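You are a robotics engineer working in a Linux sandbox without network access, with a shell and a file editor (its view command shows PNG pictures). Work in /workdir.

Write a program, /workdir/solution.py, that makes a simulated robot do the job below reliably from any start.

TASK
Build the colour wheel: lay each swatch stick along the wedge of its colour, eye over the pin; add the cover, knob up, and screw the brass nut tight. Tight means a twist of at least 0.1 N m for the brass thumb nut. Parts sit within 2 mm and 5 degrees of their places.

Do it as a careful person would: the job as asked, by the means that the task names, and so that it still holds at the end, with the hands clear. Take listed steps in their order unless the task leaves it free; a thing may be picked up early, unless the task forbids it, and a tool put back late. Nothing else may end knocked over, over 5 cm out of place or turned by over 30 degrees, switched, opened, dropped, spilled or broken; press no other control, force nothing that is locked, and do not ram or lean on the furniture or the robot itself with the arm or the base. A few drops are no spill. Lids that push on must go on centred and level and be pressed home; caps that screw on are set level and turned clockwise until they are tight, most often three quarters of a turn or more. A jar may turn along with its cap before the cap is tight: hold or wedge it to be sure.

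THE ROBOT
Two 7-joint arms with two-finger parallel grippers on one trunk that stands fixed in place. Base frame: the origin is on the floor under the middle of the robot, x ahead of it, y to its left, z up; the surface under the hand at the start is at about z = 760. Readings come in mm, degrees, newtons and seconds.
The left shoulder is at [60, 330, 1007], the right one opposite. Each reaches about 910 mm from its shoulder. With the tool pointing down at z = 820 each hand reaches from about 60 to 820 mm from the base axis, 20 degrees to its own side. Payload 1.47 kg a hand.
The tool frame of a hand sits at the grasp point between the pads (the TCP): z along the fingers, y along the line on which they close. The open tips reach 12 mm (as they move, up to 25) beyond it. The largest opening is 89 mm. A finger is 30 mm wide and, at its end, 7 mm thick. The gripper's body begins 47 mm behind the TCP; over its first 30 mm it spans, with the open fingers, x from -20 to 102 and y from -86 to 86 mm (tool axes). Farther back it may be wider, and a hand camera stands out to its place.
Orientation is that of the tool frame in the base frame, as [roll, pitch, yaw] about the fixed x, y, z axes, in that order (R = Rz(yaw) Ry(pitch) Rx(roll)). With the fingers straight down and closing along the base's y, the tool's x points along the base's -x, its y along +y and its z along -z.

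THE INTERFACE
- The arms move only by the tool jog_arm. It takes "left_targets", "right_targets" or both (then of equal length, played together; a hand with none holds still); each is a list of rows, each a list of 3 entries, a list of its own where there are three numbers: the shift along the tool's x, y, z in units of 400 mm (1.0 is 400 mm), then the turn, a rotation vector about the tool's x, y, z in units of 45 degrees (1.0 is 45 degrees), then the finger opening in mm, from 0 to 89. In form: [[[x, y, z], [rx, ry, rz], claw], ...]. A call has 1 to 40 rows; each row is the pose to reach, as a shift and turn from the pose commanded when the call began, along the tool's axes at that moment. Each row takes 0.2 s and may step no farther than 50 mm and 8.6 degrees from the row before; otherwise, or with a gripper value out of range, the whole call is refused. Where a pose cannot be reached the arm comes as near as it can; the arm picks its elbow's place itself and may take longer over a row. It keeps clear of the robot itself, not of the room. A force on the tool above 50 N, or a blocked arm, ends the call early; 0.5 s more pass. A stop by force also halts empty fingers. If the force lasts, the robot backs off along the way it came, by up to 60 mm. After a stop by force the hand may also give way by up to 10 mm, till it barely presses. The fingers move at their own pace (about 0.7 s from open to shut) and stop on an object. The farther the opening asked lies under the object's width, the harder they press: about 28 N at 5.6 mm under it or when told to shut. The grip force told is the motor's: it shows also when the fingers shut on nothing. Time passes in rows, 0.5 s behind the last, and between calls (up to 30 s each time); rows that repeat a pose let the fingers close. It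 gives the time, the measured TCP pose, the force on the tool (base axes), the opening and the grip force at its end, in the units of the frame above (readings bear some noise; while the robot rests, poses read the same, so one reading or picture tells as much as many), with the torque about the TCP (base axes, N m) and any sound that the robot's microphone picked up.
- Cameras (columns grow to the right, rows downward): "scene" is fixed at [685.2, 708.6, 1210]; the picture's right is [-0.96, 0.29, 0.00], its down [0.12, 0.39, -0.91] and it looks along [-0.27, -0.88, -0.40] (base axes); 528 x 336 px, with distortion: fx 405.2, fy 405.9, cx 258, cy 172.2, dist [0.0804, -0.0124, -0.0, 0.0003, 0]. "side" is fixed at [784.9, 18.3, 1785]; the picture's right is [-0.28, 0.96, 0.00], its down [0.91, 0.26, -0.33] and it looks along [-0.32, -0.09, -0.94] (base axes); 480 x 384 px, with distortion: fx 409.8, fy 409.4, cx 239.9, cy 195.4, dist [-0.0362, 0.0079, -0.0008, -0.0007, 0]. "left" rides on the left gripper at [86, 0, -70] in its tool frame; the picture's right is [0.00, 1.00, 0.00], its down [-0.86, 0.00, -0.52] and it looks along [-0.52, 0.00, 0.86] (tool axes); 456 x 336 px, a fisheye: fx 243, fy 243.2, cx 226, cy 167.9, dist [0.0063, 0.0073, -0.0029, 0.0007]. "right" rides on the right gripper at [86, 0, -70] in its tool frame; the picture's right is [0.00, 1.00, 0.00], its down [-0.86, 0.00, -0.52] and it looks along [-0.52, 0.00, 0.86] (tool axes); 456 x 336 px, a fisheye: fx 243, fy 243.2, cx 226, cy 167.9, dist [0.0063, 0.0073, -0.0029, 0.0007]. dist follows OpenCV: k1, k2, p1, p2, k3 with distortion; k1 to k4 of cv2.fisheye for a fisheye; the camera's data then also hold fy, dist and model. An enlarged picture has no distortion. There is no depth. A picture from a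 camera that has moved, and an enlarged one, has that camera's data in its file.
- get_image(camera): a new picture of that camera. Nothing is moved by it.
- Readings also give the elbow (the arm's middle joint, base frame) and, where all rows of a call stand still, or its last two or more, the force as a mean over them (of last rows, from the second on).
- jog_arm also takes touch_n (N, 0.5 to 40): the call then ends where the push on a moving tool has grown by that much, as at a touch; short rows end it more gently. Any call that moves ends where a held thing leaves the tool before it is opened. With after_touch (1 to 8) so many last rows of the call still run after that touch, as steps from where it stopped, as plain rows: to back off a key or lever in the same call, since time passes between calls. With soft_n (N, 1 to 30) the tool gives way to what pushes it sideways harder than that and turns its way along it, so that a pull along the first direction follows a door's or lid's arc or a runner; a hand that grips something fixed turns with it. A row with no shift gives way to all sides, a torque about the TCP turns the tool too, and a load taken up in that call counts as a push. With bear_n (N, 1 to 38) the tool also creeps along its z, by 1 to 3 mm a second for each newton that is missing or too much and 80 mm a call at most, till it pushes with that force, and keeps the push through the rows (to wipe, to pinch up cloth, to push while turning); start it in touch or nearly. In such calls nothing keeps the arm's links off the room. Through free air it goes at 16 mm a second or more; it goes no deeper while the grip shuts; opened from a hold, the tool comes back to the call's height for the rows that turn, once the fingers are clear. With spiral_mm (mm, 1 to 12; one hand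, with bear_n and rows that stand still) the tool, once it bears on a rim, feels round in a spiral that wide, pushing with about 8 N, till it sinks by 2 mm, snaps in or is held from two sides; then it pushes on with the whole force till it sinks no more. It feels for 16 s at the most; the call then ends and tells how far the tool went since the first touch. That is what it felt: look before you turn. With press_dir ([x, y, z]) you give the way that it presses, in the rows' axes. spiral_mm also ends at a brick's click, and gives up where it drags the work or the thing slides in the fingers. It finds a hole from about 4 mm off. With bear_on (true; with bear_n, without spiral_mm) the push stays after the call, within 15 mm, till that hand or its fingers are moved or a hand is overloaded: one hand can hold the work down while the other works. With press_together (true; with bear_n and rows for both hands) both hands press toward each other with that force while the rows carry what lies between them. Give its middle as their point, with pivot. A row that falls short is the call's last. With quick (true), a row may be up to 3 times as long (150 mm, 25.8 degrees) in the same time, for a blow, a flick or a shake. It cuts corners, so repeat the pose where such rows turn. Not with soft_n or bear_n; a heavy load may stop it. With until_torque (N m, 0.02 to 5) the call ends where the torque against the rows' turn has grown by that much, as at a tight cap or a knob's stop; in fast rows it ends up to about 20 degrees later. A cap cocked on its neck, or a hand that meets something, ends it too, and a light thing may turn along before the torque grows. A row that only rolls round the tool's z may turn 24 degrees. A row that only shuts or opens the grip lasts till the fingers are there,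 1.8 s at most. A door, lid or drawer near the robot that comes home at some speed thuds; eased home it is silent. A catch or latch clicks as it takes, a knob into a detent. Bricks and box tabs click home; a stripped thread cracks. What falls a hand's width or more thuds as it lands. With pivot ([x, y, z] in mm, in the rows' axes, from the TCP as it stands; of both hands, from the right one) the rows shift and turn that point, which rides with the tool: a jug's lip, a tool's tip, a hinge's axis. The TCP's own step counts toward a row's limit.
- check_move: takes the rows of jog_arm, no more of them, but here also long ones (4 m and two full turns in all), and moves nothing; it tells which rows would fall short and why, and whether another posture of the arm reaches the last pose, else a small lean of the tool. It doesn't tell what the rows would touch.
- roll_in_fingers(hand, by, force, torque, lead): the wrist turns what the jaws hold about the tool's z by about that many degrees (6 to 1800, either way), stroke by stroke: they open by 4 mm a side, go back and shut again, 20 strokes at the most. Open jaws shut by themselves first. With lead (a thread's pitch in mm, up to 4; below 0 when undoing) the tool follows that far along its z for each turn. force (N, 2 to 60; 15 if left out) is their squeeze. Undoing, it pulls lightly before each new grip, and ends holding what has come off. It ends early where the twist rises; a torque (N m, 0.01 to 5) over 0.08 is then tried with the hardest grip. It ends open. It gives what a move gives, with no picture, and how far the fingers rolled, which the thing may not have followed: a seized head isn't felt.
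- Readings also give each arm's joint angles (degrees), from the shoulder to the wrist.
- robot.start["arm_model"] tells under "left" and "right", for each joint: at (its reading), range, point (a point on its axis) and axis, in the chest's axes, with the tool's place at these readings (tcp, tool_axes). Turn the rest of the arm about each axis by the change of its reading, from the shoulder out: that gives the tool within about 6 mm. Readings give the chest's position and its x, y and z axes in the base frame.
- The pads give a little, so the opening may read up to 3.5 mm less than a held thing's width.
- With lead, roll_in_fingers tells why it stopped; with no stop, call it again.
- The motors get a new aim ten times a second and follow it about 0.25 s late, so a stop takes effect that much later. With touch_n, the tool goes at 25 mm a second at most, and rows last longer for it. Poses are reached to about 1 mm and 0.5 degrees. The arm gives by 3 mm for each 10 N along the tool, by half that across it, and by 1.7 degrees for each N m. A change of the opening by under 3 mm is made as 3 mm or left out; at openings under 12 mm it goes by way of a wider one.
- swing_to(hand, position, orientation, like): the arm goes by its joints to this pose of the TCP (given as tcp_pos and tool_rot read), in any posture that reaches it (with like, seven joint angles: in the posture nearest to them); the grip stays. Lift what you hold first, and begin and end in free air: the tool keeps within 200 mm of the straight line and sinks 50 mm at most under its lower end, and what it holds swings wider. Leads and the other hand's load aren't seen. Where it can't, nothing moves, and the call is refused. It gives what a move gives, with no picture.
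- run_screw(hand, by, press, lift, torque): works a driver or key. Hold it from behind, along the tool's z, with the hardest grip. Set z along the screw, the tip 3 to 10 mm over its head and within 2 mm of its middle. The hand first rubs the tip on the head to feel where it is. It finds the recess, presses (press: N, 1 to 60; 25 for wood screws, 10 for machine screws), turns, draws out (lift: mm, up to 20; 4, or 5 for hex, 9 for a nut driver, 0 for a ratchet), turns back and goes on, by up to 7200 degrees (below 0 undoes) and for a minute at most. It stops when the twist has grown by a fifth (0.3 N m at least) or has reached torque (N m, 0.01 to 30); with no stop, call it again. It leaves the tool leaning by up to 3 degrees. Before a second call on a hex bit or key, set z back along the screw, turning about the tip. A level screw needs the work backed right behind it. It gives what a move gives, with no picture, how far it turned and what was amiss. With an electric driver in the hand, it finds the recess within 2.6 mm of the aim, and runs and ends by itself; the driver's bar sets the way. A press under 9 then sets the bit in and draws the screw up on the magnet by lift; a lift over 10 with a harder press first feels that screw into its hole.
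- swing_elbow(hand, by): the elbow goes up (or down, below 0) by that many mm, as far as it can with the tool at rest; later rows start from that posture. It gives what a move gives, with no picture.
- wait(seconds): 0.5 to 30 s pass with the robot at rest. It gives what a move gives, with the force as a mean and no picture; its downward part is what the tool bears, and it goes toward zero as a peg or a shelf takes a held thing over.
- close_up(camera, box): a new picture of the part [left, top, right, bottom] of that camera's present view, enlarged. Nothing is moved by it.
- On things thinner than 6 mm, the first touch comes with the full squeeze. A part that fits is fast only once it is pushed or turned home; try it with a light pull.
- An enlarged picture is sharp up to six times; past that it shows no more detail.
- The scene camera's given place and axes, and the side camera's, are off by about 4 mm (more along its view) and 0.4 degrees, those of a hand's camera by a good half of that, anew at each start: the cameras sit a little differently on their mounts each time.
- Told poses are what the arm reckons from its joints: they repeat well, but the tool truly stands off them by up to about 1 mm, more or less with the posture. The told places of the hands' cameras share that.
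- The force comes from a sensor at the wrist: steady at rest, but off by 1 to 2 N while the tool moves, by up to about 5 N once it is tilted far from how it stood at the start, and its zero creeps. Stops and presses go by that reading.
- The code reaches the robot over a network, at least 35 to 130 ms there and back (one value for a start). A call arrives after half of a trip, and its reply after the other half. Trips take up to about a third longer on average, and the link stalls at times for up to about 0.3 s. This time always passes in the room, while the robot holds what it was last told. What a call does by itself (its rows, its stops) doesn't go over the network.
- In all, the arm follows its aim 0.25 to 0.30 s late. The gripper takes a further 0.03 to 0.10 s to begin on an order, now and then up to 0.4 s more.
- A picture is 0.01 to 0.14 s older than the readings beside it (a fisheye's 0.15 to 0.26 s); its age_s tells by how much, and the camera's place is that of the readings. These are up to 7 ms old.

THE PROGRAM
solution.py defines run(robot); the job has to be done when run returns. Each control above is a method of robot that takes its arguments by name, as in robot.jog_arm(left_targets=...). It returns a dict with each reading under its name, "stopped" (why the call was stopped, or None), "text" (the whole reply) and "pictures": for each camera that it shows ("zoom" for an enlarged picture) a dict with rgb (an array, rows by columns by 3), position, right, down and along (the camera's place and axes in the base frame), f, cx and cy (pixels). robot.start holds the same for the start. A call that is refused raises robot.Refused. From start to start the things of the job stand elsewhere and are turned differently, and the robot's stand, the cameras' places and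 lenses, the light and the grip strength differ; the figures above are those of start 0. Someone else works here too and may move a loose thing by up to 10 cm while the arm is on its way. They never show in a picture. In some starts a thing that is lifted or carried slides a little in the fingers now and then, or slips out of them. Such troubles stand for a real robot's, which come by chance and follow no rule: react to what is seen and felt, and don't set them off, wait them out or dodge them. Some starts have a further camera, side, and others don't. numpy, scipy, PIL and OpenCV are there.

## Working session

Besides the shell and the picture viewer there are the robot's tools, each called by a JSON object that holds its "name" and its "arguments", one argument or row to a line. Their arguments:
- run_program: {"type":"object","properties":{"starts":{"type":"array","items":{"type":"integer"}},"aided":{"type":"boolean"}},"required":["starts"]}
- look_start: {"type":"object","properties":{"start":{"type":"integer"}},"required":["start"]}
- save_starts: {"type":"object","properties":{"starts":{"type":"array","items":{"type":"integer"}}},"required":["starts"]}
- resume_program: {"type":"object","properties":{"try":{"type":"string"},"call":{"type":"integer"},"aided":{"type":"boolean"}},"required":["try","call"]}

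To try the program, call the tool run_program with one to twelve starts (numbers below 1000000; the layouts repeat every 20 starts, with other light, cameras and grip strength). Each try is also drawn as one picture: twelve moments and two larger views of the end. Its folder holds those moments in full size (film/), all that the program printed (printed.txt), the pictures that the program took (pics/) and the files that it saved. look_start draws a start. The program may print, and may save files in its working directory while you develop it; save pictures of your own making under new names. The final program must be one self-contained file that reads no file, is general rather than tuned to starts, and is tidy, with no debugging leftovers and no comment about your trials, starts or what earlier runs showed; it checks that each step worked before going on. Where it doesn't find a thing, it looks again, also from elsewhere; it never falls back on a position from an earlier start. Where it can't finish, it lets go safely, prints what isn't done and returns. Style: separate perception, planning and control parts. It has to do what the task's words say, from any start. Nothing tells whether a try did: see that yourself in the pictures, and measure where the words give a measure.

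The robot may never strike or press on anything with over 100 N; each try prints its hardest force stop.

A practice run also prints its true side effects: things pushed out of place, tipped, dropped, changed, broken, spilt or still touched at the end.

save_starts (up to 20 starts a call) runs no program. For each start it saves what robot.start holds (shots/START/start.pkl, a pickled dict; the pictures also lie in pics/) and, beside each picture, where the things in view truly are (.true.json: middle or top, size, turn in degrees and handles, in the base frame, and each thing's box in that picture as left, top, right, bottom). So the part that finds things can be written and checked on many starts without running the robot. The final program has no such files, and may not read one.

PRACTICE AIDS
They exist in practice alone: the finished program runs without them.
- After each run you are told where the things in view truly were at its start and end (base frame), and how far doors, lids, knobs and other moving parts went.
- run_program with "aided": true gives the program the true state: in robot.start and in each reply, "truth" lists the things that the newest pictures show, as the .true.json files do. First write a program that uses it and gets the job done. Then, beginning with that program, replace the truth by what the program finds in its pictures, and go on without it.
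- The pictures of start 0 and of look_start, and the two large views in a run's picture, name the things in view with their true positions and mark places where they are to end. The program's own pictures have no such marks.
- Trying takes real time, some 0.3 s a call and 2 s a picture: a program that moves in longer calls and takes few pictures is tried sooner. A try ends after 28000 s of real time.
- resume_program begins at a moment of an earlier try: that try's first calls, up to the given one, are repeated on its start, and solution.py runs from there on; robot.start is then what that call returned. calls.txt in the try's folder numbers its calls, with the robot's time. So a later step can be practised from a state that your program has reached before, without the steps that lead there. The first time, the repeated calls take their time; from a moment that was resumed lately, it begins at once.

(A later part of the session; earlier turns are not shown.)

```bash
cd /workdir; cat src/a_*.py src/b_*.py
```

```text
"""Builds the colour wheel: twelve swatch sticks, the hub cover and the brass thumb nut.

Lengths are in mm and angles in degrees; poses are 4 x 4 matrices in the base frame.
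"""
import contextlib
import functools
import itertools
from dataclasses import dataclass, field, replace

import cv2
import numpy as np
from scipy import ndimage
from scipy.optimize import linear_sum_assignment
from scipy.spatial import cKDTree
from scipy.spatial.transform import Rotation


# ======================================================================================
# Geometry
# ======================================================================================

def make_pose(position=(0, 0, 0), rotation=None):
    pose = np.eye(4)
    pose[:3, 3] = position
    if rotation is not None:
        pose[:3, :3] = rotation
    return pose


def shift(x=0.0, y=0.0, z=0.0):
    return make_pose((x, y, z))


def turn(axis, angle):
    return make_pose(rotation=Rotation.from_euler(axis, angle, degrees=True).as_matrix())


def twist(vector):
    """Pose from a shift and a rotation vector."""
    return make_pose(vector[:3], Rotation.from_rotvec(vector[3:], degrees=True).as_matrix())


def untwist(pose):
    return np.r_[pose[:3, 3], Rotation.from_matrix(pose[:3, :3]).as_rotvec(degrees=True)]


def inverse(pose):
    return make_pose(-pose[:3, :3].T @ pose[:3, 3], pose[:3, :3].T)


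def apply(pose, points):
    return np.asarray(points, float) @ pose[:3, :3].T + pose[:3, 3]


def gap(a, b):
    """Distance and angle between two poses."""
    step = untwist(inverse(a) @ b)
    return np.linalg.norm(step[:3]), np.linalg.norm(step[3:])


def heading(vector):
    return np.degrees(np.arctan2(vector[1], vector[0]))


def direction(angle):
    angle = np.radians(angle)
    return np.stack([np.cos(angle), np.sin(angle), np.zeros_like(angle)], axis=-1)


def wrap(angle):
    return (angle + 180.0) % 360.0 - 180.0


def tilt_of(pose):
    return np.degrees(np.arccos(np.clip(pose[2, 2], -1, 1)))


def flat_pose(position, yaw):
    return make_pose(position) @ turn("z", yaw)


def levelled(pose):
    return flat_pose(pose[:3, 3], heading(pose[:3, 0]))


def turned_about(pose, point, rotation):
    """The pose after a rotation, given in its own axes, about a point in its own frame."""
    return pose @ shift(*point) @ rotation @ shift(*-np.asarray(point, float))


def tool_pose(position, yaw, lean=0.0):
    """Tool pointing down with its camera toward yaw; lean swings the fingertips toward yaw."""
    return flat_pose(position, yaw) @ turn("y", -lean) @ turn("x", 180)


# ======================================================================================
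# Models of the hand and the parts
# ======================================================================================

TABLE_Z, BOARD_Z, RAIL_Z = 760.0, 768.0, 776.0
SHOULDERS = {"left": np.array([60.0, 330.0, 1007.0]), "right": np.array([60.0, -330.0, 1007.0])}
CAMERA_MOUNT = shift(86, 0, -70) @ turn("y", -31.25) @ turn("z", 90)

# Wedge colours, clockwise as seen from above.
COLOURS = {
    "red": (190, 12, 15), "orange": (226, 112, 12), "yellow": (231, 203, 25),
    "green": (22, 137, 33), "teal": (8, 148, 160), "blue": (18, 67, 181),
    "purple": (100, 30, 156), "pink": (232, 138, 179), "white": (231, 237, 234),
    "grey": (128, 133, 137), "black": (15, 13, 11), "brown": (103, 58, 12),
}
IVORY = np.array([230.0, 228.0, 205.0])
WEDGE_ANGLE = {name: -30.0 * index for index, name in enumerate(COLOURS)}

# The wheel's frame lies on top of its plate, x along the red wedge.
PLATE_HEIGHT = 20.0
WHEEL_RADIUS = 67.5
PIN_CIRCLE = 24.0
POST_HEIGHT = 33.0
HEADS_RADIUS = 96.0

# A stick's frame lies in the middle of its eye, x toward its head.
STICK_THICKNESS = 4.0
SHAFT_SIDE = [(5.5, 3.55), (20.0, 4.42), (44.5, 4.42)]
HEAD_SIDE = [(48.0, 6.4), (51.5, 7.2), (59.5, 7.35), (65.3, 6.55), (70.0, 4.25), (72.0, 1.0)]
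EYE_SIDE = [(-5.4, 0.0), (-4.0, 3.6), (-2.0, 5.0), (0.0, 5.4), (2.0, 5.0), (4.0, 3.6)]

# The frames of the cover and the nut lie in the middle of their undersides.
COVER_RADIUS, COVER_DISC, COVER_HEIGHT, KNOB_RADIUS = 32.0, 7.0, 19.0, 14.0
NUT_RADIUS, NUT_HEIGHT = 13.0, 13.0
NUT_TOP_BORE, NUT_BOTTOM_BORE = 3.75, 4.2
NUT_FLIP = shift(z=NUT_HEIGHT) @ turn("x", 180)

# The nut's height over the plate where its thread takes and where it is home; twists in N m.
NUT_START, NUT_SEAT, NUT_PITCH = 28.0, STICK_THICKNESS + COVER_HEIGHT, 1.0
LEAST_TWIST, FIRM_TWIST = 0.115, 0.15


# The pads end this far short of the fingertips.
PAD_INSET = 1.2


def fingertip_reach(opening):
    """How far the fingertips lie beyond the TCP."""
    return np.interp(opening, [0, 15, 26, 40, 60, 89], [24.5, 25.3, 25.3, 24.3, 21.2, 12.4])


def seat_of(wheel, colour):
    """Pose of a stick that lies in its place."""
    return wheel @ turn("z", WEDGE_ANGLE[colour]) @ shift(PIN_CIRCLE, 0, STICK_THICKNESS / 2)


@dataclass
class Edges:
    """Points on a part's visible edges, in its own frame.

    An edge runs along its tangent. Its step is the direction in which the colour changes
    from its right side to its left side, as seen; it is zero where that is not known.
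    """
    points: np.ndarray
    tangents: np.ndarray
    steps: np.ndarray

    @staticmethod
    def join(pieces):
        return Edges(*(np.vstack([getattr(piece, name) for piece in pieces])
                       for name in ("points", "tangents", "steps")))

    def only(self, keep):
        return Edges(self.points[keep], self.tangents[keep], self.steps[keep])

    def placed(self, pose):
        return Edges(apply(pose, self.points), self.tangents @ pose[:3, :3].T, self.steps)


def unit(vectors):
    vectors = np.asarray(vectors, float)
    return vectors / np.maximum(np.linalg.norm(vectors, axis=-1, keepdims=True), 1e-9)


def line_edge(corners, spacing, step=(0, 0, 0)):
    corners = np.asarray(corners, float)
    points, tangents = [], []
    for start, end in zip(corners, corners[1:]):
        count = max(1, int(round(np.linalg.norm(end - start) / spacing)))
        points += [start + (end - start) * (k + 0.5) / count for k in range(count)]
        tangents += [unit(end - start)] * count
    return Edges(np.array(points), np.array(tangents), np.tile(unit(step), (len(points), 1)))


def arc_edge(radius, height, count, step=(0, 0, 0), span=(0, 360)):
    """An anticlockwise arc; seen from above, its left side is the inside."""
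    angles = span[0] + (span[1] - span[0]) * (np.arange(count) + 0.5) / count
    return Edges(radius * direction(angles) + [0, 0, height], direction(angles + 90),
                 np.tile(unit(step), (count, 1)))


def hidden_by_cylinder(points, eye, radius, low, high):
    """Which points an upright cylinder round the origin hides from the eye."""
    hidden = np.zeros(len(points), bool)
    for height in np.linspace(low, high, 7):
        share = (height - points[:, 2]) / (eye[2] - points[:, 2])
        crossing = points + share[:, None] * (eye - points)
        hidden |= (share > 1e-6) & (np.hypot(crossing[:, 0], crossing[:, 1]) < radius)
    return hidden


def cylinder_outline(eye, radius, low, high, count, step=(0, 0, 0)):
    """Silhouette of an upright cylinder: far top rim, near bottom rim and both flanks."""
    top, bottom = arc_edge(radius, high, count, step), arc_edge(radius, low, count, step)
    near = top.points[:, :2] @ eye[:2] > radius ** 2
    pieces = [top.only(~near), bottom.only(near)]
    distance = np.hypot(eye[0], eye[1])
    if (distance - radius) * (high - low) > 2.5 * (eye[2] - high):
        spread = np.degrees(np.arccos(radius / distance))
        for sign in (1, -1):
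            foot = radius * direction(heading(eye) + sign * spread)
            ends = [foot + [0, 0, low], foot + [0, 0, high]][::sign]
            pieces.append(line_edge(ends, 2.0, step))
    return Edges.join(pieces)


def finger_edges(opening):
    """Silhouette of both fingers in the tool frame."""
    tip, inner, darker = fingertip_reach(opening), opening / 2, -np.ones(3)
    outline = [[(15.0, inner + 7.5, tip - 14.0), (15.0, inner + 7.5, tip - 2.0)],
               [(15.0, inner + 6.4, tip - 0.6), (15.0, inner + 3.0, tip - 0.6)],
               [(11.0, inner, tip - 1.2), (-10.0, inner, tip - 1.2)],
               [(-14.0, inner, tip - 6.0), (-14.0, inner, tip - 32.0)]]
    return Edges.join([line_edge(np.array(ends) * [1, sign, 1], spacing, sign * darker)
                       for sign in (1, -1) for ends, spacing in zip(outline, (0.7, 0.25, 1, 1))])


def build_wheel_edges():
    pieces = []
    for name, colour in COLOURS.items():
        step = np.array(colour) - IVORY
        if np.linalg.norm(step) < 60:
            continue
        sides = [[radius * direction(angle) for radius in radii]
                 for angle, radii in ((-13.97, (33.0, 64.0)), (13.97, (64.0, 33.0)))]
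        wedge = [line_edge(side, 3.0, step) for side in sides]
        for span in ((-13, -8), (8, 13)):
            wedge += [arc_edge(66.2, 0, 2, step, span), arc_edge(30.0, 0, 1, -step, np.add(span, np.sign(span)))]
        pieces.append(Edges.join(wedge).placed(turn("z", WEDGE_ANGLE[name])))
    return Edges.join(pieces)


WHEEL_EDGES = build_wheel_edges()


def wheel_edges(eye):
    return WHEEL_EDGES


def build_stick_edges():
    """The outline of a stick's upper face, its eye and the line where its head begins."""
    pieces = [arc_edge(5.38, 1.6, 20, span=(50, 310)), arc_edge(3.05, 2.0, 14, (-1, -1, -1)),
              line_edge([(45.7, -4, 2), (45.7, 4, 2)], 1.3)]
    for side in (SHAFT_SIDE, HEAD_SIDE):
        corners = np.c_[np.array(side), np.full(len(side), 1.6)]
        pieces += [line_edge(corners[::-1], 2.0), line_edge(corners * [1, -1, 1], 2.0)]
    return Edges.join(pieces)


STICK_EDGES = build_stick_edges()


def stick_edges(eye):
    return STICK_EDGES


def covered_stick_edges(eye):
    return STICK_EDGES.only(STICK_EDGES.points[:, 0] > 16)


def edgewise_stick_edges(eye):
    """For a stick that stands on its edge: the face toward the eye and the rest of its upper edge."""
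    near = STICK_EDGES.only(np.hypot(*STICK_EDGES.points[:, :2].T) > 4)
    far = near.only(near.points[:, 1] > 3.5).placed(shift(z=-3.2))
    edges = Edges.join([near, far, line_edge([(45.7, 5, -2), (45.7, 5, 2)], 0.7)])
    return edges if eye[2] > 0 else Edges(edges.points * (1, 1, -1), edges.tangents * (1, 1, -1), edges.steps)


def cover_edges(eye):
    rim = cylinder_outline(eye, COVER_RADIUS, 0.6, COVER_DISC - 0.6, 72)
    rim = rim.only(~hidden_by_cylinder(rim.points, eye, KNOB_RADIUS + 0.5, COVER_DISC, COVER_HEIGHT))
    return Edges.join([rim, arc_edge(3.3, COVER_HEIGHT, 24, (-1, -1, -1))])


def nut_edges(eye, bore=NUT_TOP_BORE):
    """The nut's faces differ only in the mouth of the bore; seen edge on, it shows neither."""
    if eye[2] < NUT_HEIGHT / 2:
        return nut_edges(apply(NUT_FLIP, eye), NUT_BOTTOM_BORE).placed(NUT_FLIP)
    body = cylinder_outline(eye, NUT_RADIUS - 0.3, 1.0, NUT_HEIGHT - 1.0, 36)
    face = arc_edge(12.0, NUT_HEIGHT, 36)
    if shows_face(eye, NUT_HEIGHT, 15):
        return Edges.join([body, face, arc_edge(bore, NUT_HEIGHT, 24, (-1, -1, -1))])
    rims = Edges.join([face, arc_edge(12.0, 0, 36)])
    return Edges.join([body.only(body.tangents[:, 2] != 0), rims.only(rims.points[:, :2] @ eye[:2] > 0)])


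def shows_face(eye, height, angle):
    """Whether the eye stands more than this angle above a level face round the z axis."""
    return eye[2] - height > np.tan(np.radians(angle)) * np.hypot(eye[0], eye[1])


def patch(xs, ys, height):
    return np.array([(x, y, height) for x in xs for y in ys], float)


def disc(radius, height):
    rings = np.linspace(radius, 1, int(radius / 4) + 2)
    return np.vstack([arc_edge(ring, height, int(2 * ring) + 2).points for ring in rings])


# Points on the tops of things, in their own frames, which the fingers have to keep clear of.
STICK_TOP = np.vstack([patch(range(-5, 48, 3), (-4.5, 0, 4.5), 2), patch(range(48, 73, 3), (-7, 0, 7), 2)])
RAILS_TOP = patch((12, 15, 18, 44.5, 47.5, 50.5), range(-21, 22, 3), -2)
BOARD_TOP = patch(np.linspace(-82, 89, 30), np.linspace(-25.5, 25.5, 9), BOARD_Z - RAIL_Z - 2)
COVER_TOP = np.vstack([disc(COVER_RADIUS, COVER_DISC), disc(KNOB_RADIUS, COVER_HEIGHT)])
PIN_AND_GUIDES = np.vstack([patch((-1.5, 1.5), (-1.5, 1.5), 6), patch((31, 34.5, 38), (-8, -6, 6, 8), 2.5)])
WHEEL_TOP = np.vstack([disc(WHEEL_RADIUS, 0), disc(3, POST_HEIGHT)]
                      + [apply(seat_of(np.eye(4), colour), PIN_AND_GUIDES) for colour in COLOURS])


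@dataclass(frozen=True)
class Kind:
    """What the program knows about a kind of loose part."""
    name: str
    edges: object
    middle: tuple
    underside: float
    radius: float
    width: float
    least_width: float
    opening: float


STICK = Kind("stick", stick_edges, (33, 0, 0), underside=-2, radius=7.5, width=15.0, least_width=7, opening=28)
COVER = Kind("cover", cover_edges, (0, 0, 9.5), underside=0, radius=33, width=27.5, least_width=24, opening=44)
NUT = Kind("nut", nut_edges, (0, 0, 6.5), underside=0, radius=15, width=25.5, least_width=22, opening=38)
```

```bash
cd /workdir; cat src/c_*.py
```

```text
# ======================================================================================
# Perception
# ======================================================================================

class View:
    """An undistorted picture of a hand camera, placed by the tool's pose and the mount."""

    def __init__(self, picture, tool, mount, opening):
        self.image = picture["rgb"].astype(np.float32)
        self.focal = picture["f"]
        self.centre = np.array([picture["cx"], picture["cy"]])
        self.tool, self.opening = tool, opening
        self.pose = tool @ mount

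    @property
    def eye(self):
        return self.pose[:3, 3]

    def project(self, points):
        local = apply(inverse(self.pose), points)
        return self.centre + self.focal * local[..., :2] / np.maximum(local[..., 2:], 1e-3)

    def rays(self, pixels):
        flat = (np.asarray(pixels, float) - self.centre) / self.focal
        return np.concatenate([flat, np.ones_like(flat[..., :1])], axis=-1) @ self.pose[:3, :3].T

    def on_level(self, pixels, height):
        rays = self.rays(pixels)
        return self.eye + rays * (height - self.eye[2]) / rays[..., 2:]

    def scale(self, points):
        """Pixels per mm at these points."""
        return self.focal / np.maximum((points - self.eye) @ self.pose[:3, 2], 1.0)

    def is_close(self, point):
        """Whether a thing at this point shows large enough to tell its height from its size."""
        return self.scale(point) > 1.4

    def sample(self, pixels):
        grid = np.asarray(pixels, np.float32)
        flat = grid.reshape(len(grid), -1, 2)
        values = cv2.remap(self.image, flat, None, cv2.INTER_LINEAR, borderMode=cv2.BORDER_REPLICATE)
        return values.reshape(*grid.shape[:-1], 3)

    def frames(self, points):
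        pixels = self.project(points)
        size = np.array(self.image.shape[1::-1])
        return np.all((pixels > 3) & (pixels < size - 4), axis=-1)

    def shows(self, points):
        """Which points lie in the picture and are not hidden by the hand."""
        local = apply(inverse(self.tool), points)
        toward = apply(inverse(self.tool), self.eye) - local
        toward[np.abs(toward) < 1e-9] = 1e-9
        tip, inner = fingertip_reach(self.opening), self.opening / 2
        boxes = [((-40, -90, -90), (25, 90, -45))]
        for sign in (1, -1):
            boxes += [((-16, sign * (inner + 0.3), -60), (16, sign * (inner + 8.5), tip + 1)),
                      ((-16, sign * (inner + 4), -60), (16, sign * (inner + 24), tip - 17))]
        clear = self.frames(points)
        for corner, opposite in boxes:
            first, second = (corner - local) / toward, (opposite - local) / toward
            enter = np.maximum(np.minimum(first, second).max(axis=-1), 0)
            clear &= enter >= np.minimum(np.maximum(first, second).min(axis=-1), 1)
        return clear


@dataclass
class Fit:
    pose: np.ndarray
    support: float
    error: float
    count: int


def match_edges(view, edges, reach):
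    """Looks across each edge for the colour step that belongs to it.

    Gives the plane through the camera in which each found edge lies, and its strength.
    """
    pixels = view.project(edges.points)
    along = unit(view.project(edges.points + 0.1 * edges.tangents) - pixels)
    across = np.c_[along[:, 1], -along[:, 0]]
    scale = np.median(view.scale(edges.points))
    span = max(reach * scale, 1.5)
    pitch = max(0.5, span / 24)
    offsets = pitch * np.arange(-np.ceil(span / pitch) - 6, np.ceil(span / pitch) + 7)
    sideways = np.linspace(-1, 1, 5) * max(1.0, 0.5 * scale)
    grid = (pixels[:, None, None] + offsets[None, :, None, None] * across[:, None, None]
            + sideways[None, None, :, None] * along[:, None, None])
    profile = view.sample(grid).mean(axis=2)
    slope = ndimage.gaussian_filter1d(profile, 1.8, axis=1, order=1) / 0.5
    known = np.any(edges.steps != 0, axis=1)[:, None]
    response = np.where(known, np.einsum("nsc,nc->ns", slope, edges.steps), np.linalg.norm(slope, axis=2))
    peak = (response >= np.roll(response, 1, 1)) & (response > np.roll(response, -1, 1))
    merit = np.sqrt(np.clip(response, 0, 40)) * np.exp(-0.7 * (offsets / span) ** 2)
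    merit = np.where(peak & (np.abs(offsets) <= span), merit, 0)
    rows, best = np.arange(len(pixels)), np.clip(merit.argmax(axis=1), 1, len(offsets) - 2)
    before, top, after = (response[rows, best + k] for k in (-1, 0, 1))
    fraction = np.clip(0.5 * (before - after) / np.minimum(before - 2 * top + after, -1e-6), -1, 1)
    found = pixels + (offsets[best] + pitch * fraction)[:, None] * across
    planes = unit(np.cross(view.rays(found), view.rays(found + along)))
    return planes, np.where(merit[rows, best] > 0, top, 0)


def fit_part(model, views, guess, freedom, reaches=(4, 2, 1, 0.6), masked=True):
    """Refines a part's pose on its edges; freedom is how far each of the six axes may be off."""
    pose, stiffness = guess.copy(), np.diag(1.0 / np.square(freedom))
    for reach in reaches:
        points, planes, eyes, strengths, grains = [], [], [], [], []
        for view in views:
            edges = model(apply(inverse(pose), view.eye))
            world = apply(pose, edges.points)
            edges = edges.only(view.shows(world) if masked else view.frames(world))
            if len(edges.points) < 8:
                continue
            found, strength = match_edges(view, edges.placed(pose), reach)
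            points.append(edges.points)
            planes.append(found)
            strengths.append(strength)
            eyes.append(found @ view.eye)
            grains.append(np.maximum(0.25, 0.8 / view.scale(apply(pose, edges.points))))
        if not points:
            return Fit(guess, 0.0, np.inf, 0)
        points, planes = np.vstack(points), np.vstack(planes)
        eyes, strengths, grains = map(np.concatenate, (eyes, strengths, grains))
        trust = np.clip((strengths - 1.5) / 5.0, 0, 1)
        for width in np.geomspace(reach, reach / 5, 5):
            misses = np.sum(planes * apply(pose, points), axis=1) - eyes
            normals = planes @ pose[:3, :3]
            slopes = np.c_[normals, np.radians(np.cross(points, normals))]
            weights = trust / (1 + (misses / np.maximum(width, grains)) ** 2) ** 2 / (2 * grains) ** 2
            normal = slopes.T @ (weights[:, None] * slopes) + stiffness
            pull = slopes.T @ (weights * misses) + stiffness @ untwist(inverse(guess) @ pose)
            pose = pose @ twist(-np.linalg.solve(normal, pull))
    misses = np.sum(planes * apply(pose, points), axis=1) - eyes
    hits = trust * np.exp(-0.5 * (misses / grains) ** 2)
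    return Fit(pose, hits.mean(), np.sqrt(np.sum(hits * misses ** 2) / max(hits.sum(), 1e-6)), len(hits))


def best_fit(model, views, guesses, freedom, reaches=(4, 2, 1, 0.6), masked=True):
    """The best supported fit; of many guesses, only those that begin well are followed up."""
    if len(guesses) > 9:
        trials = [fit_part(model, views, guess, freedom, reaches[:2], masked) for guess in guesses]
        guesses = [trial.pose for trial in sorted(trials, key=lambda trial: -trial.support)[:4]]
        reaches = reaches[1:]
    fits = [fit_part(model, views, guess, freedom, reaches, masked) for guess in guesses]
    return max(fits, key=lambda fit: fit.support)


def calibrate_mount(picture, opening):
    """Where the camera truly sits on the hand, from a picture of the fingers."""
    view, edges = View(picture, np.eye(4), CAMERA_MOUNT, opening), finger_edges(opening)
    guesses = [shift(*(CAMERA_MOUNT[:3, :3] @ (across, down, 0)))
               for across in (-3, 0, 3) for down in (-3, 0, 3)]
    fit = best_fit(lambda eye: edges, [view], guesses, [3, 3, 3, 0.01, 0.01, 0.01],
                   reaches=(3, 2, 1, 0.6), masked=False)
    return inverse(fit.pose) @ CAMERA_MOUNT, fit.support


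class Plan:
    """A view redrawn as seen from straight above at one level; rows run along x, columns along y."""

    def __init__(self, view, height, grain=1.0):
        width, rows = view.image.shape[1::-1]
        corners = view.on_level([(0, 0), (width, 0), (0, rows), (width, rows)], height)[:, :2]
        low = np.maximum(corners.min(axis=0), view.eye[:2] - 420)
        high = np.minimum(corners.max(axis=0), view.eye[:2] + 420)
        xs, ys = (np.arange(a, max(b, a + 100), grain) for a, b in zip(low, high))
        self.points = np.stack(np.broadcast_arrays(xs[:, None], ys[None], height), axis=-1)
        self.grain, self.height = grain, height
        self.image = view.sample(view.project(self.points))
        coarse = view.shows(self.points[::4, ::4]).astype(np.uint8)
        self.seen = cv2.erode(np.kron(coarse, np.ones((4, 4), np.uint8))[:len(xs), :len(ys)], np.ones((7, 7)))
        along_x, along_y = (ndimage.gaussian_filter(self.image, (1, 1, 0), order=order)
                            for order in ((1, 0, 0), (0, 1, 0)))
        xx, yy, xy = (np.sum(a * b, axis=2) for a, b in ((along_x,) * 2, (along_y,) * 2, (along_x, along_y)))
        self.grain_field = np.dstack([xx - yy, 2 * xy]) * (self.seen / (xx + yy + 16))[..., None]

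    def likeness(self, edges):
        """How well the picture's edges run like the given ones, for each place of their origin."""
        half = int(np.abs(edges.points[:, :2]).max() / self.grain) + 3
        kernel = np.zeros((2 * half + 1, 2 * half + 1, 2), np.float32)
        cells = np.round(edges.points[:, :2] / self.grain).astype(int) + half
        twice = 2 * np.arctan2(edges.tangents[:, 0], -edges.tangents[:, 1])
        np.add.at(kernel, (cells[:, 0], cells[:, 1]), np.c_[np.cos(twice), np.sin(twice)] / len(cells))
        padded = cv2.copyMakeBorder(self.grain_field.astype(np.float32), *[half] * 4, cv2.BORDER_CONSTANT)
        return cv2.matchTemplate(padded, kernel, cv2.TM_CCORR)

    def search(self, edges, yaws, count, spacing, least):
        """The best places and turns for a flat outline."""
        best, best_yaw = np.full(self.seen.shape, -1.0), np.zeros(self.seen.shape)
        for yaw in yaws:
            score = self.likeness(edges.placed(turn("z", yaw)))
            best_yaw[score > best] = yaw
            best = np.maximum(best, score)
        return [(best[cell], flat_pose(self.points[cell], best_yaw[cell]))
                for cell in self.peaks(best, count, spacing, least)]

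    def peaks(self, score, count, spacing, least):
        top = (score == ndimage.maximum_filter(score, int(2 * spacing / self.grain) + 1)) & (score > least)
        return sorted(zip(*np.nonzero(top)), key=lambda cell: -score[cell])[:count]


def head_colour(view, stick):
    """Colour of the dullest part of a stick's head, with its shaft taken for ivory; None if hidden."""
    head = apply(stick, [(u, v, 2) for u in np.arange(49.0, 68.0, 2.0) for v in (-3, 0, 3)])
    shaft = apply(stick, [(u, v, 2) for u in np.arange(20.0, 43.0, 2.0) for v in (-1, 1)])
    head, shaft = head[view.shows(head)], shaft[view.shows(shaft)]
    if len(head) < 15 or len(shaft) < 8:
        return None
    colours = view.sample(view.project(head))
    dullest = colours[np.argsort(colours.sum(axis=1))[:len(colours) // 2]]
    return np.median(dullest, axis=0) * IVORY / np.median(view.sample(view.project(shaft)), axis=0)


def fit_wheel(view, guess):
    """The wheel's pose near a guess, its turn read from the colours; None if it is not there."""
    rough = fit_part(wheel_edges, [view], guess, (6, 6, 1, 0.01, 0.01, 5), reaches=(8, 5, 3))
    spots = [radius * direction(side) for radius in (40, 46, 52) for side in (-10.5, 10.5)]
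    seen = {}
    for index, angle in enumerate(WEDGE_ANGLE.values()):
        points = apply(rough.pose @ turn("z", angle), spots)
        points = points[view.shows(points)]
        if len(points) >= 2:
            seen[index] = np.median(view.sample(view.project(points)), axis=0)
    if len(seen) < 3:
        return None
    palette, found = np.array(list(COLOURS.values()), float), np.array(list(seen.values()))
    likeness = [np.sum(unit((found - found.mean(axis=0)).ravel()) * unit((known - known.mean(axis=0)).ravel()))
                for known in (palette[(np.array(list(seen)) + steps) % 12] for steps in range(12))]
    turned = rough.pose @ turn("z", 30 * np.argmax(likeness))
    freedom = (3, 3, 3, 0.5, 0.5, 2) if view.is_close(guess[:3, 3]) else (3, 3, 0.01, 0.01, 0.01, 2)
    fit = fit_part(wheel_edges, [view], turned, freedom, reaches=(2, 1, 0.6, 0.6))
    sure = max(likeness) > (0.3 if np.argmax(likeness) == 0 else 0.6)
    return fit if sure and fit.support > 0.45 and fit.count > 50 else None


def find_wheel(view):
    places = Plan(view, TABLE_Z + PLATE_HEIGHT).search(WHEEL_EDGES, range(0, 30, 3), 2, 30, 0.3)
    fits = [fit for fit in (fit_wheel(view, pose) for _, pose in places) if fit]
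    return max(fits, key=lambda fit: fit.support * fit.count, default=None)


def sight_line(view, point):
    """The step along the view's line of sight through a point that rises by 1 mm."""
    return (point - view.eye) / (point[2] - view.eye[2])


def fit_stick(views, guess, fallen=False):
    """A loose stick's pose near a guess from the first view; None if it is not there.

    A fallen stick may lie at any height and tipped toward either end.
    """
    middle = apply(guess, STICK.middle)
    sight, close = sight_line(views[0], middle), views[0].is_close(middle)
    if not close:
        guesses = [shift(*(rise * sight)) @ guess for rise in (0, -13)]
        fit = best_fit(stick_edges, views, guesses, (5, 5, 0.01, 0.01, 0.01, 5), reaches=(3, 2, 1))
    elif fallen:
        guesses = [shift(*((height - middle[2]) * sight)) @ turned_about(levelled_stick(guess), STICK.middle, pitch)
                   for height in (762, 770, 778, 786, 794) for pitch in (turn("y", tip) for tip in (0, -14, 14, -28, 28))]
        fit = best_fit(stick_edges, views, guesses, (5, 5, 5, 0.5, 7, 5), reaches=(4, 2.5, 1.5, 1, 0.6, 0.6))
    else:
        guesses = [guess @ shift(along) for along in (0, -3, 3)]
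        fit = best_fit(stick_edges, views, guesses, (5, 5, 4, 0.5, 2, 5), reaches=(4, 2, 1, 0.6, 0.6))
    found = fit.support > (0.55 if close else 0.67) and fit.count > 70 * len(views)
    return fit if found and is_ivory(views[0], fit.pose) else None


def levelled_stick(stick):
    return flat_pose(apply(stick, STICK.middle), heading(stick[:3, 0])) @ shift(*-np.array(STICK.middle))


def settled(stick):
    """A stick's measured pose, put right where it lies flat on the table or a board."""
    ends = apply(stick, [(0, 0, -2), (66, 0, -2)])[:, 2]
    for level in (TABLE_Z, BOARD_Z):
        if np.abs(ends - level).max() < 1.7:
            return shift(z=level - ends.mean()) @ levelled_stick(stick)
    return stick


def is_ivory(view, stick):
    shaft = apply(stick, [(u, 0, 2) for u in np.arange(10.0, 42.0, 2.0)])
    red, green, blue = np.median(view.sample(view.project(shaft)), axis=0)
    return 0.66 * red < blue < 1.05 * red and 0.8 * red < green < 1.15 * red


def find_sticks(view, known=()):
    """The sticks in a view, but for the known ones."""
    close = view.is_close(view.on_level(view.centre, RAIL_Z))
    outline = STICK_EDGES.placed(shift(-33))
    found = []
    for _, pose in Plan(view, RAIL_Z + 2).search(outline, range(0, 360, 4), 30, 6, 0.5 if close else 0.58):
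        for guess in (pose @ shift(-33), pose @ turn("z", 180) @ shift(-33))[:1 + close]:
            taken = [*known, *(fit.pose for fit in found if fit.support > 0.75)]
            if not any(same_stick(guess, other) for other in taken):
                fit = fit_stick([view], guess, fallen=True)
                if fit and not any(same_stick(fit.pose, other) for other in taken):
                    found.append(fit)
    return found


def locate_stick(views, guess):
    """A stick's pose from close views from several sides, when it is known only roughly."""
    fit = fit_stick(views, guess, fallen=True)
    if fit and fit.support > 0.75:
        return fit
    middle = apply(guess, STICK.middle)
    near = [seen.pose for seen in find_sticks(views[0]) if np.linalg.norm(apply(seen.pose, STICK.middle) - middle) < 25]
    fits = [fit, *(fit_stick(views, pose, fallen=True) for pose in near)]
    return max(filter(None, fits), key=lambda fit: fit.support, default=None)


def fit_edgewise_stick(views, guess):
    """Pose of a stick on its edge near a guess from the first view; None if it is not there."""
    middle = apply(guess, STICK.middle)
    guesses = [shift(*((height - middle[2]) * sight_line(views[0], middle)))
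               @ turned_about(levelled_stick(guess), STICK.middle, turn("y", tip) @ turn("x", 90))
               for height in (766, 776, 787) for tip in (0, -12, 12)]
    fit = best_fit(edgewise_stick_edges, views, guesses, (6, 5, 5, 8, 5, 7), reaches=(4, 2, 1, 0.6, 0.6))
    shaft, head, before, beyond = (
        np.median(views[0].sample(views[0].project(apply(fit.pose, patch(lengths, [side], 0)))), axis=0)
        for lengths, side in ((range(10, 42, 2), 4), (range(49, 66), 7), (range(-16, -9), 4), (range(77, 84), 4)))
    ends = min(np.linalg.norm(head - beyond), np.linalg.norm(shaft - before) + np.linalg.norm(shaft - head))
    return fit if fit.support > 0.62 and fit.count > 100 * len(views) and shaft[2] > 0.66 * shaft[0] and ends > 25 else None


def find_edgewise_sticks(view):
    """What may be sticks on their edges in a close view."""
    outline = Edges.join([line_edge([(-36, y, 0), (36, y, 0)], 1.0) for y in (-2, 2)]
                         + [line_edge([(12.5, -2, 0), (12.5, 2, 0)], 0.25)])
    places = Plan(view, RAIL_Z + 2).search(outline, range(0, 360, 3), 12, 8, 0.5)
    guesses = [pose @ way @ shift(-33) for _, pose in places for way in (np.eye(4), turn("z", 180))]
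    return [fit for fit in (fit_edgewise_stick([view], guess) for guess in guesses) if fit]


def same_stick(first, second):
    first, second = levelled_stick(first), levelled_stick(second)
    along, across, _ = apply(inverse(second) @ first, STICK.middle) - STICK.middle
    return abs(along) < 45 and abs(across) < 9 and abs(first[:3, 0] @ second[:3, 0]) > 0.96


def name_sticks(shades, names):
    """Gives each stick one of the colour names, from the head colours seen of it.

    Glare only adds white light, so each stick is judged by its dullest sighting. Gives, for
    each name used, the stick's index and how much worse the next best naming of it would be.
    """
    glares = np.linspace(0, 1, 21) ** 2
    palette = (np.array([COLOURS[name] for name in names]) / 255) ** 2.2
    looks = 255 * (palette[:, None] + glares[None, :, None]) ** (1 / 2.2)
    dullest = np.array([min(seen, key=np.sum) for seen in shades])
    misfit = np.linalg.norm(dullest[:, None, None] - looks[None], axis=3) + 70 * np.sqrt(glares)
    cost = misfit.min(axis=2)
    pairs = linear_sum_assignment(cost)
    named = {}
    for stick, name in zip(*pairs):
        barred = cost.copy()
        barred[stick, name] = 1e3
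        named[names[name]] = stick, barred[linear_sum_assignment(barred)].sum() - cost[pairs].sum()
    return named


def misnamed(views, wheel, colours):
    """Those of the wedges of these colours whose sticks have clearly been mixed up."""
    shades = {colour: [head_colour(view, seat_of(wheel, colour)) for view in views] for colour in colours}
    shades = {colour: seen for colour, seen in shades.items() if all(shade is not None for shade in seen)}
    named = name_sticks(list(shades.values()), list(COLOURS)) if shades else {}
    wrong = {list(shades)[index] for name, (index, margin) in named.items()
             if name != list(shades)[index] and margin > 60}
    return wrong if len(wrong) > 1 else set()


def is_at_seat(stick, seat):
    """Whether a stick's pose is flat along its wedge, with the eye round the pin."""
    marks = np.array([(0, 0, 0), (40, 0, 0)])
    eye, neck = apply(inverse(seat) @ stick, marks) - marks
    return np.hypot(*eye[:2]) < 1.5 and abs(neck[1]) < 1.5 and max(eye[2], neck[2]) < 3.5


def is_seated(view, wheel, colour, covered=False):
    seat = seat_of(wheel, colour)
    guesses = [seat, seat @ shift(3), seat @ shift(-3)]
    if covered:
        fit = best_fit(covered_stick_edges, [view], guesses, (2, 2, 0.1, 0.1, 0.1, 1), reaches=(1.5, 1, 0.6, 0.6))
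    else:
        guesses += [seat @ shift(z=7) @ turn("y", 9), seat @ shift(z=6)]
        fit = best_fit(stick_edges, [view], guesses, (2, 2, 2, 0.5, 2, 3), reaches=(1.5, 1, 0.6, 0.6))
    return fit.support > 0.45 and is_at_seat(fit.pose, seat)


NUT_ON_RIM = Edges.join([line_edge([(x, -11, 0), (x, 11, 0)], 1.0) for x in (-6.3, 6.3)]
                        + [line_edge([(-4, y, 0), (4, y, 0)], 2.0) for y in range(-8, 9, 2)])


def round_candidates(view, kind):
    """Places in a view that may be the middle of the cover or the nut, each with a score."""
    if kind is COVER:
        places = []
        for height in (BOARD_Z + COVER_DISC, BOARD_Z + 26):
            plan = Plan(view, height)
            score = plan.likeness(Edges.join([arc_edge(radius, 0, 72) for radius in (31.7, 30.7)]))
            places += [(score[cell], plan.points[cell] + [0, 0, 2.5]) for cell in plan.peaks(score, 3, 10, 0.4)]
        return places
    plan = Plan(view, BOARD_Z + NUT_HEIGHT - 2)
    level = np.log(plan.image + 8)
    hole = ndimage.gaussian_filter(level[..., 0], 2)
    face = ndimage.gaussian_filter(level[..., 0], 6)
    yellow = ndimage.gaussian_filter(level[..., 1] - level[..., 2], 6) > 0.2
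    flat = plan.likeness(Edges.join([arc_edge(12, 0, 36), arc_edge(3.6, 0, 24)])) + np.clip(face - hole, -0.5, 0.4)
    on_rim = np.max([plan.likeness(NUT_ON_RIM.placed(turn("z", yaw))) for yaw in range(0, 180, 10)], axis=0)
    score = np.maximum(flat, on_rim) * yellow
    return [(score[cell], plan.points[cell] - [0, 0, 6.5]) for cell in plan.peaks(score, 4, 10, 0.45)]


def fit_round(views, kind, middle):
    """Pose of the cover or the nut near a place in the first view, however it is tipped; None if not there."""
    tips = (14, 32) if kind is COVER else (27, 58, 90)
    postures = [np.eye(4)] + [turn("z", way) @ turn("y", tip) for tip in tips for way in range(0, 360, 30)]
    sight = sight_line(views[0], middle)
    guesses = [shift(*(middle + rise * sight)) @ posture @ shift(*-np.array(kind.middle))
               for rise in (0, -7, 10) for posture in postures]
    fit = best_fit(kind.edges, views, guesses, (6, 6, 5, 12, 12, 0.01), reaches=(5, 3, 2, 1, 0.6, 0.6))
    facing = fit.pose @ NUT_FLIP if tilt_of(fit.pose) > 90 else fit.pose
    if kind is NUT:
        upright = facing @ NUT_FLIP if shows_underside(views[0], facing) else facing
        fit = fit_part(kind.edges, views, upright, (2, 2, 2, 4, 4, 0.01), reaches=(1, 0.6))
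    return fit if fit.support > 0.55 and looks_like(views[0], kind, facing) else None


def shows_underside(view, nut):
    """Whether the upper face of a nut at this pose has the wide mouth of its underside."""
    radii = np.arange(2.6, 5.6, 0.05)
    spokes = radii[:, None] * direction(np.arange(0.0, 360.0, 7.5))[:, None] + [0, 0, NUT_HEIGHT]
    colours = view.sample(view.project(apply(nut, spokes)))
    steps = np.linalg.norm(ndimage.gaussian_filter1d(colours, 2, axis=1, order=1), axis=2)
    edges = (steps == ndimage.maximum_filter1d(steps, 7, axis=1)) & (steps > 0.3 * steps.max(axis=1, keepdims=True))
    mouth = np.median(np.where(edges, radii, 0).max(axis=1).reshape(2, -1).mean(axis=0))
    return shows_face(apply(inverse(nut), view.eye), NUT_HEIGHT, 35) and 2 * mouth > NUT_TOP_BORE + NUT_BOTTOM_BORE


def looks_like(view, kind, pose):
    """Whether the thing at this pose has the dark bore of its kind, or the nut's brass rim."""
    def colours(edges):
        return view.sample(view.project(apply(pose, edges.points)))

    top, eye = 2 * kind.middle[2], apply(inverse(pose), view.eye)
    if shows_face(eye, top, 35):
        bore, face = (np.median(colours(arc_edge(radius, top, 16)), axis=0) for radius in (2.0, 8.0))
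        return bore.sum() < 0.8 * face.sum() and (face[2] < 0.85 * face[0] if kind is NUT else face[2] > 0.6 * face[0])
    rim = colours(arc_edge(NUT_RADIUS, NUT_HEIGHT / 2, 40, span=heading(eye) + np.array([-45, 45])))
    return kind is NUT and np.median(rim[:, 2] / (rim[:, 0] + 1)) < 0.7 and rim[:, 1].std() > 0.08 * rim[:, 1].mean()


def post_height(wheel, part):
    """How far above the plate a round part sits level on the post; None if it does not."""
    place = inverse(wheel) @ part
    return place[2, 3] if np.hypot(*place[:2, 3]) < 2.5 and tilt_of(place) < 8 else None


def height_on_post(view, wheel, kind):
    """The height at which a view shows the cover or the nut level on the post; None if it does not."""
    heights = (4, 7, 10) if kind is COVER else (23, 26, 29, 32)
    guesses = [wheel @ shift(z=height) for height in heights]
    fit = best_fit(kind.edges, [view], guesses, (1, 1, 3, 3, 3, 0.01), reaches=(2, 1, 0.6, 0.6))
    if fit.support < 0.45:
        return None
    if kind is NUT:
        face, cover = (np.median(view.sample(view.project(apply(pose, edges.points))), axis=0) for pose, edges in
                       ((fit.pose, arc_edge(8, NUT_HEIGHT, 24)), (wheel, arc_edge(27, 11, 24))))
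        if face[2] / face[0] > 0.88 * cover[2] / cover[0]:
            return None
    return post_height(wheel, fit.pose)


def fit_held(view, kind, held):
    """Pose of the part in the fingers, which may have slid or swung since it lay at held."""
    tip = fingertip_reach(view.opening) - 4
    guesses = [view.tool @ shift(along, 0, tip + down) @ turn("y", swing) @ shift(z=-tip) @ held
               for along, down in ((0, 0), (3, 0), (-3, 0), (6, 0), (-6, 0), (0, 3))
               for swing in (0, -7, 7, -15, 15, -25)]
    fits = [fit_part(kind.edges, [view], guess, (3, 2, 3, 2, 6, 3 if kind is STICK else 0.01),
                     reaches=(2, 1, 0.6, 0.6)) for guess in guesses]
    fit = max(fits, key=lambda fit: fit.support - 0.004 * sum(gap(fit.pose, guesses[0])))
    return fit if fit.support > 0.45 and fit.count > 25 else None


class TableMap:
    """Where the table top is bare, from wide views."""
    ORIGIN, GRAIN, SHAPE = np.array([340.0, -800.0]), 2.0, (330, 720)

    def __init__(self, views):
        self.cells = self.ORIGIN + self.GRAIN * np.dstack(np.indices(self.SHAPE))
        self.bare = np.zeros(self.SHAPE, bool)
        for view in views:
            bare = np.ones(self.SHAPE, bool)
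            colours = view.image.reshape(-1, 3)
            warm = (colours[:, 2] < 0.6 * colours[:, 0]) & (colours[:, 0] > 60)
            if not warm.any():
                continue
            wood = np.median(unit(colours[warm] + 4), axis=0)
            for height in (TABLE_Z, BOARD_Z):
                points = np.dstack([self.cells, np.full(self.SHAPE, height)])
                tints = unit(cv2.blur(view.sample(view.project(points)), (2, 2)) + 4)
                bare &= view.shows(points) & (np.linalg.norm(tints - wood, axis=2) < 0.11)
            self.bare |= bare
        self.bare = ndimage.median_filter(self.bare, 3)

    def room(self, vacated=()):
        """A function that tells how far points are from anything, once the given discs are empty."""
        bare = self.bare.copy()
        for centre, radius in vacated:
            bare |= np.linalg.norm(self.cells - centre[:2], axis=2) < radius
        distance = ndimage.distance_transform_edt(bare) * self.GRAIN

        def room_at(points):
            cells = np.round((np.asarray(points)[..., :2] - self.ORIGIN) / self.GRAIN).astype(int)
            cells = np.clip(cells, 0, np.array(self.SHAPE) - 1)
            return distance[cells[..., 0], cells[..., 1]]
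        return room_at
```

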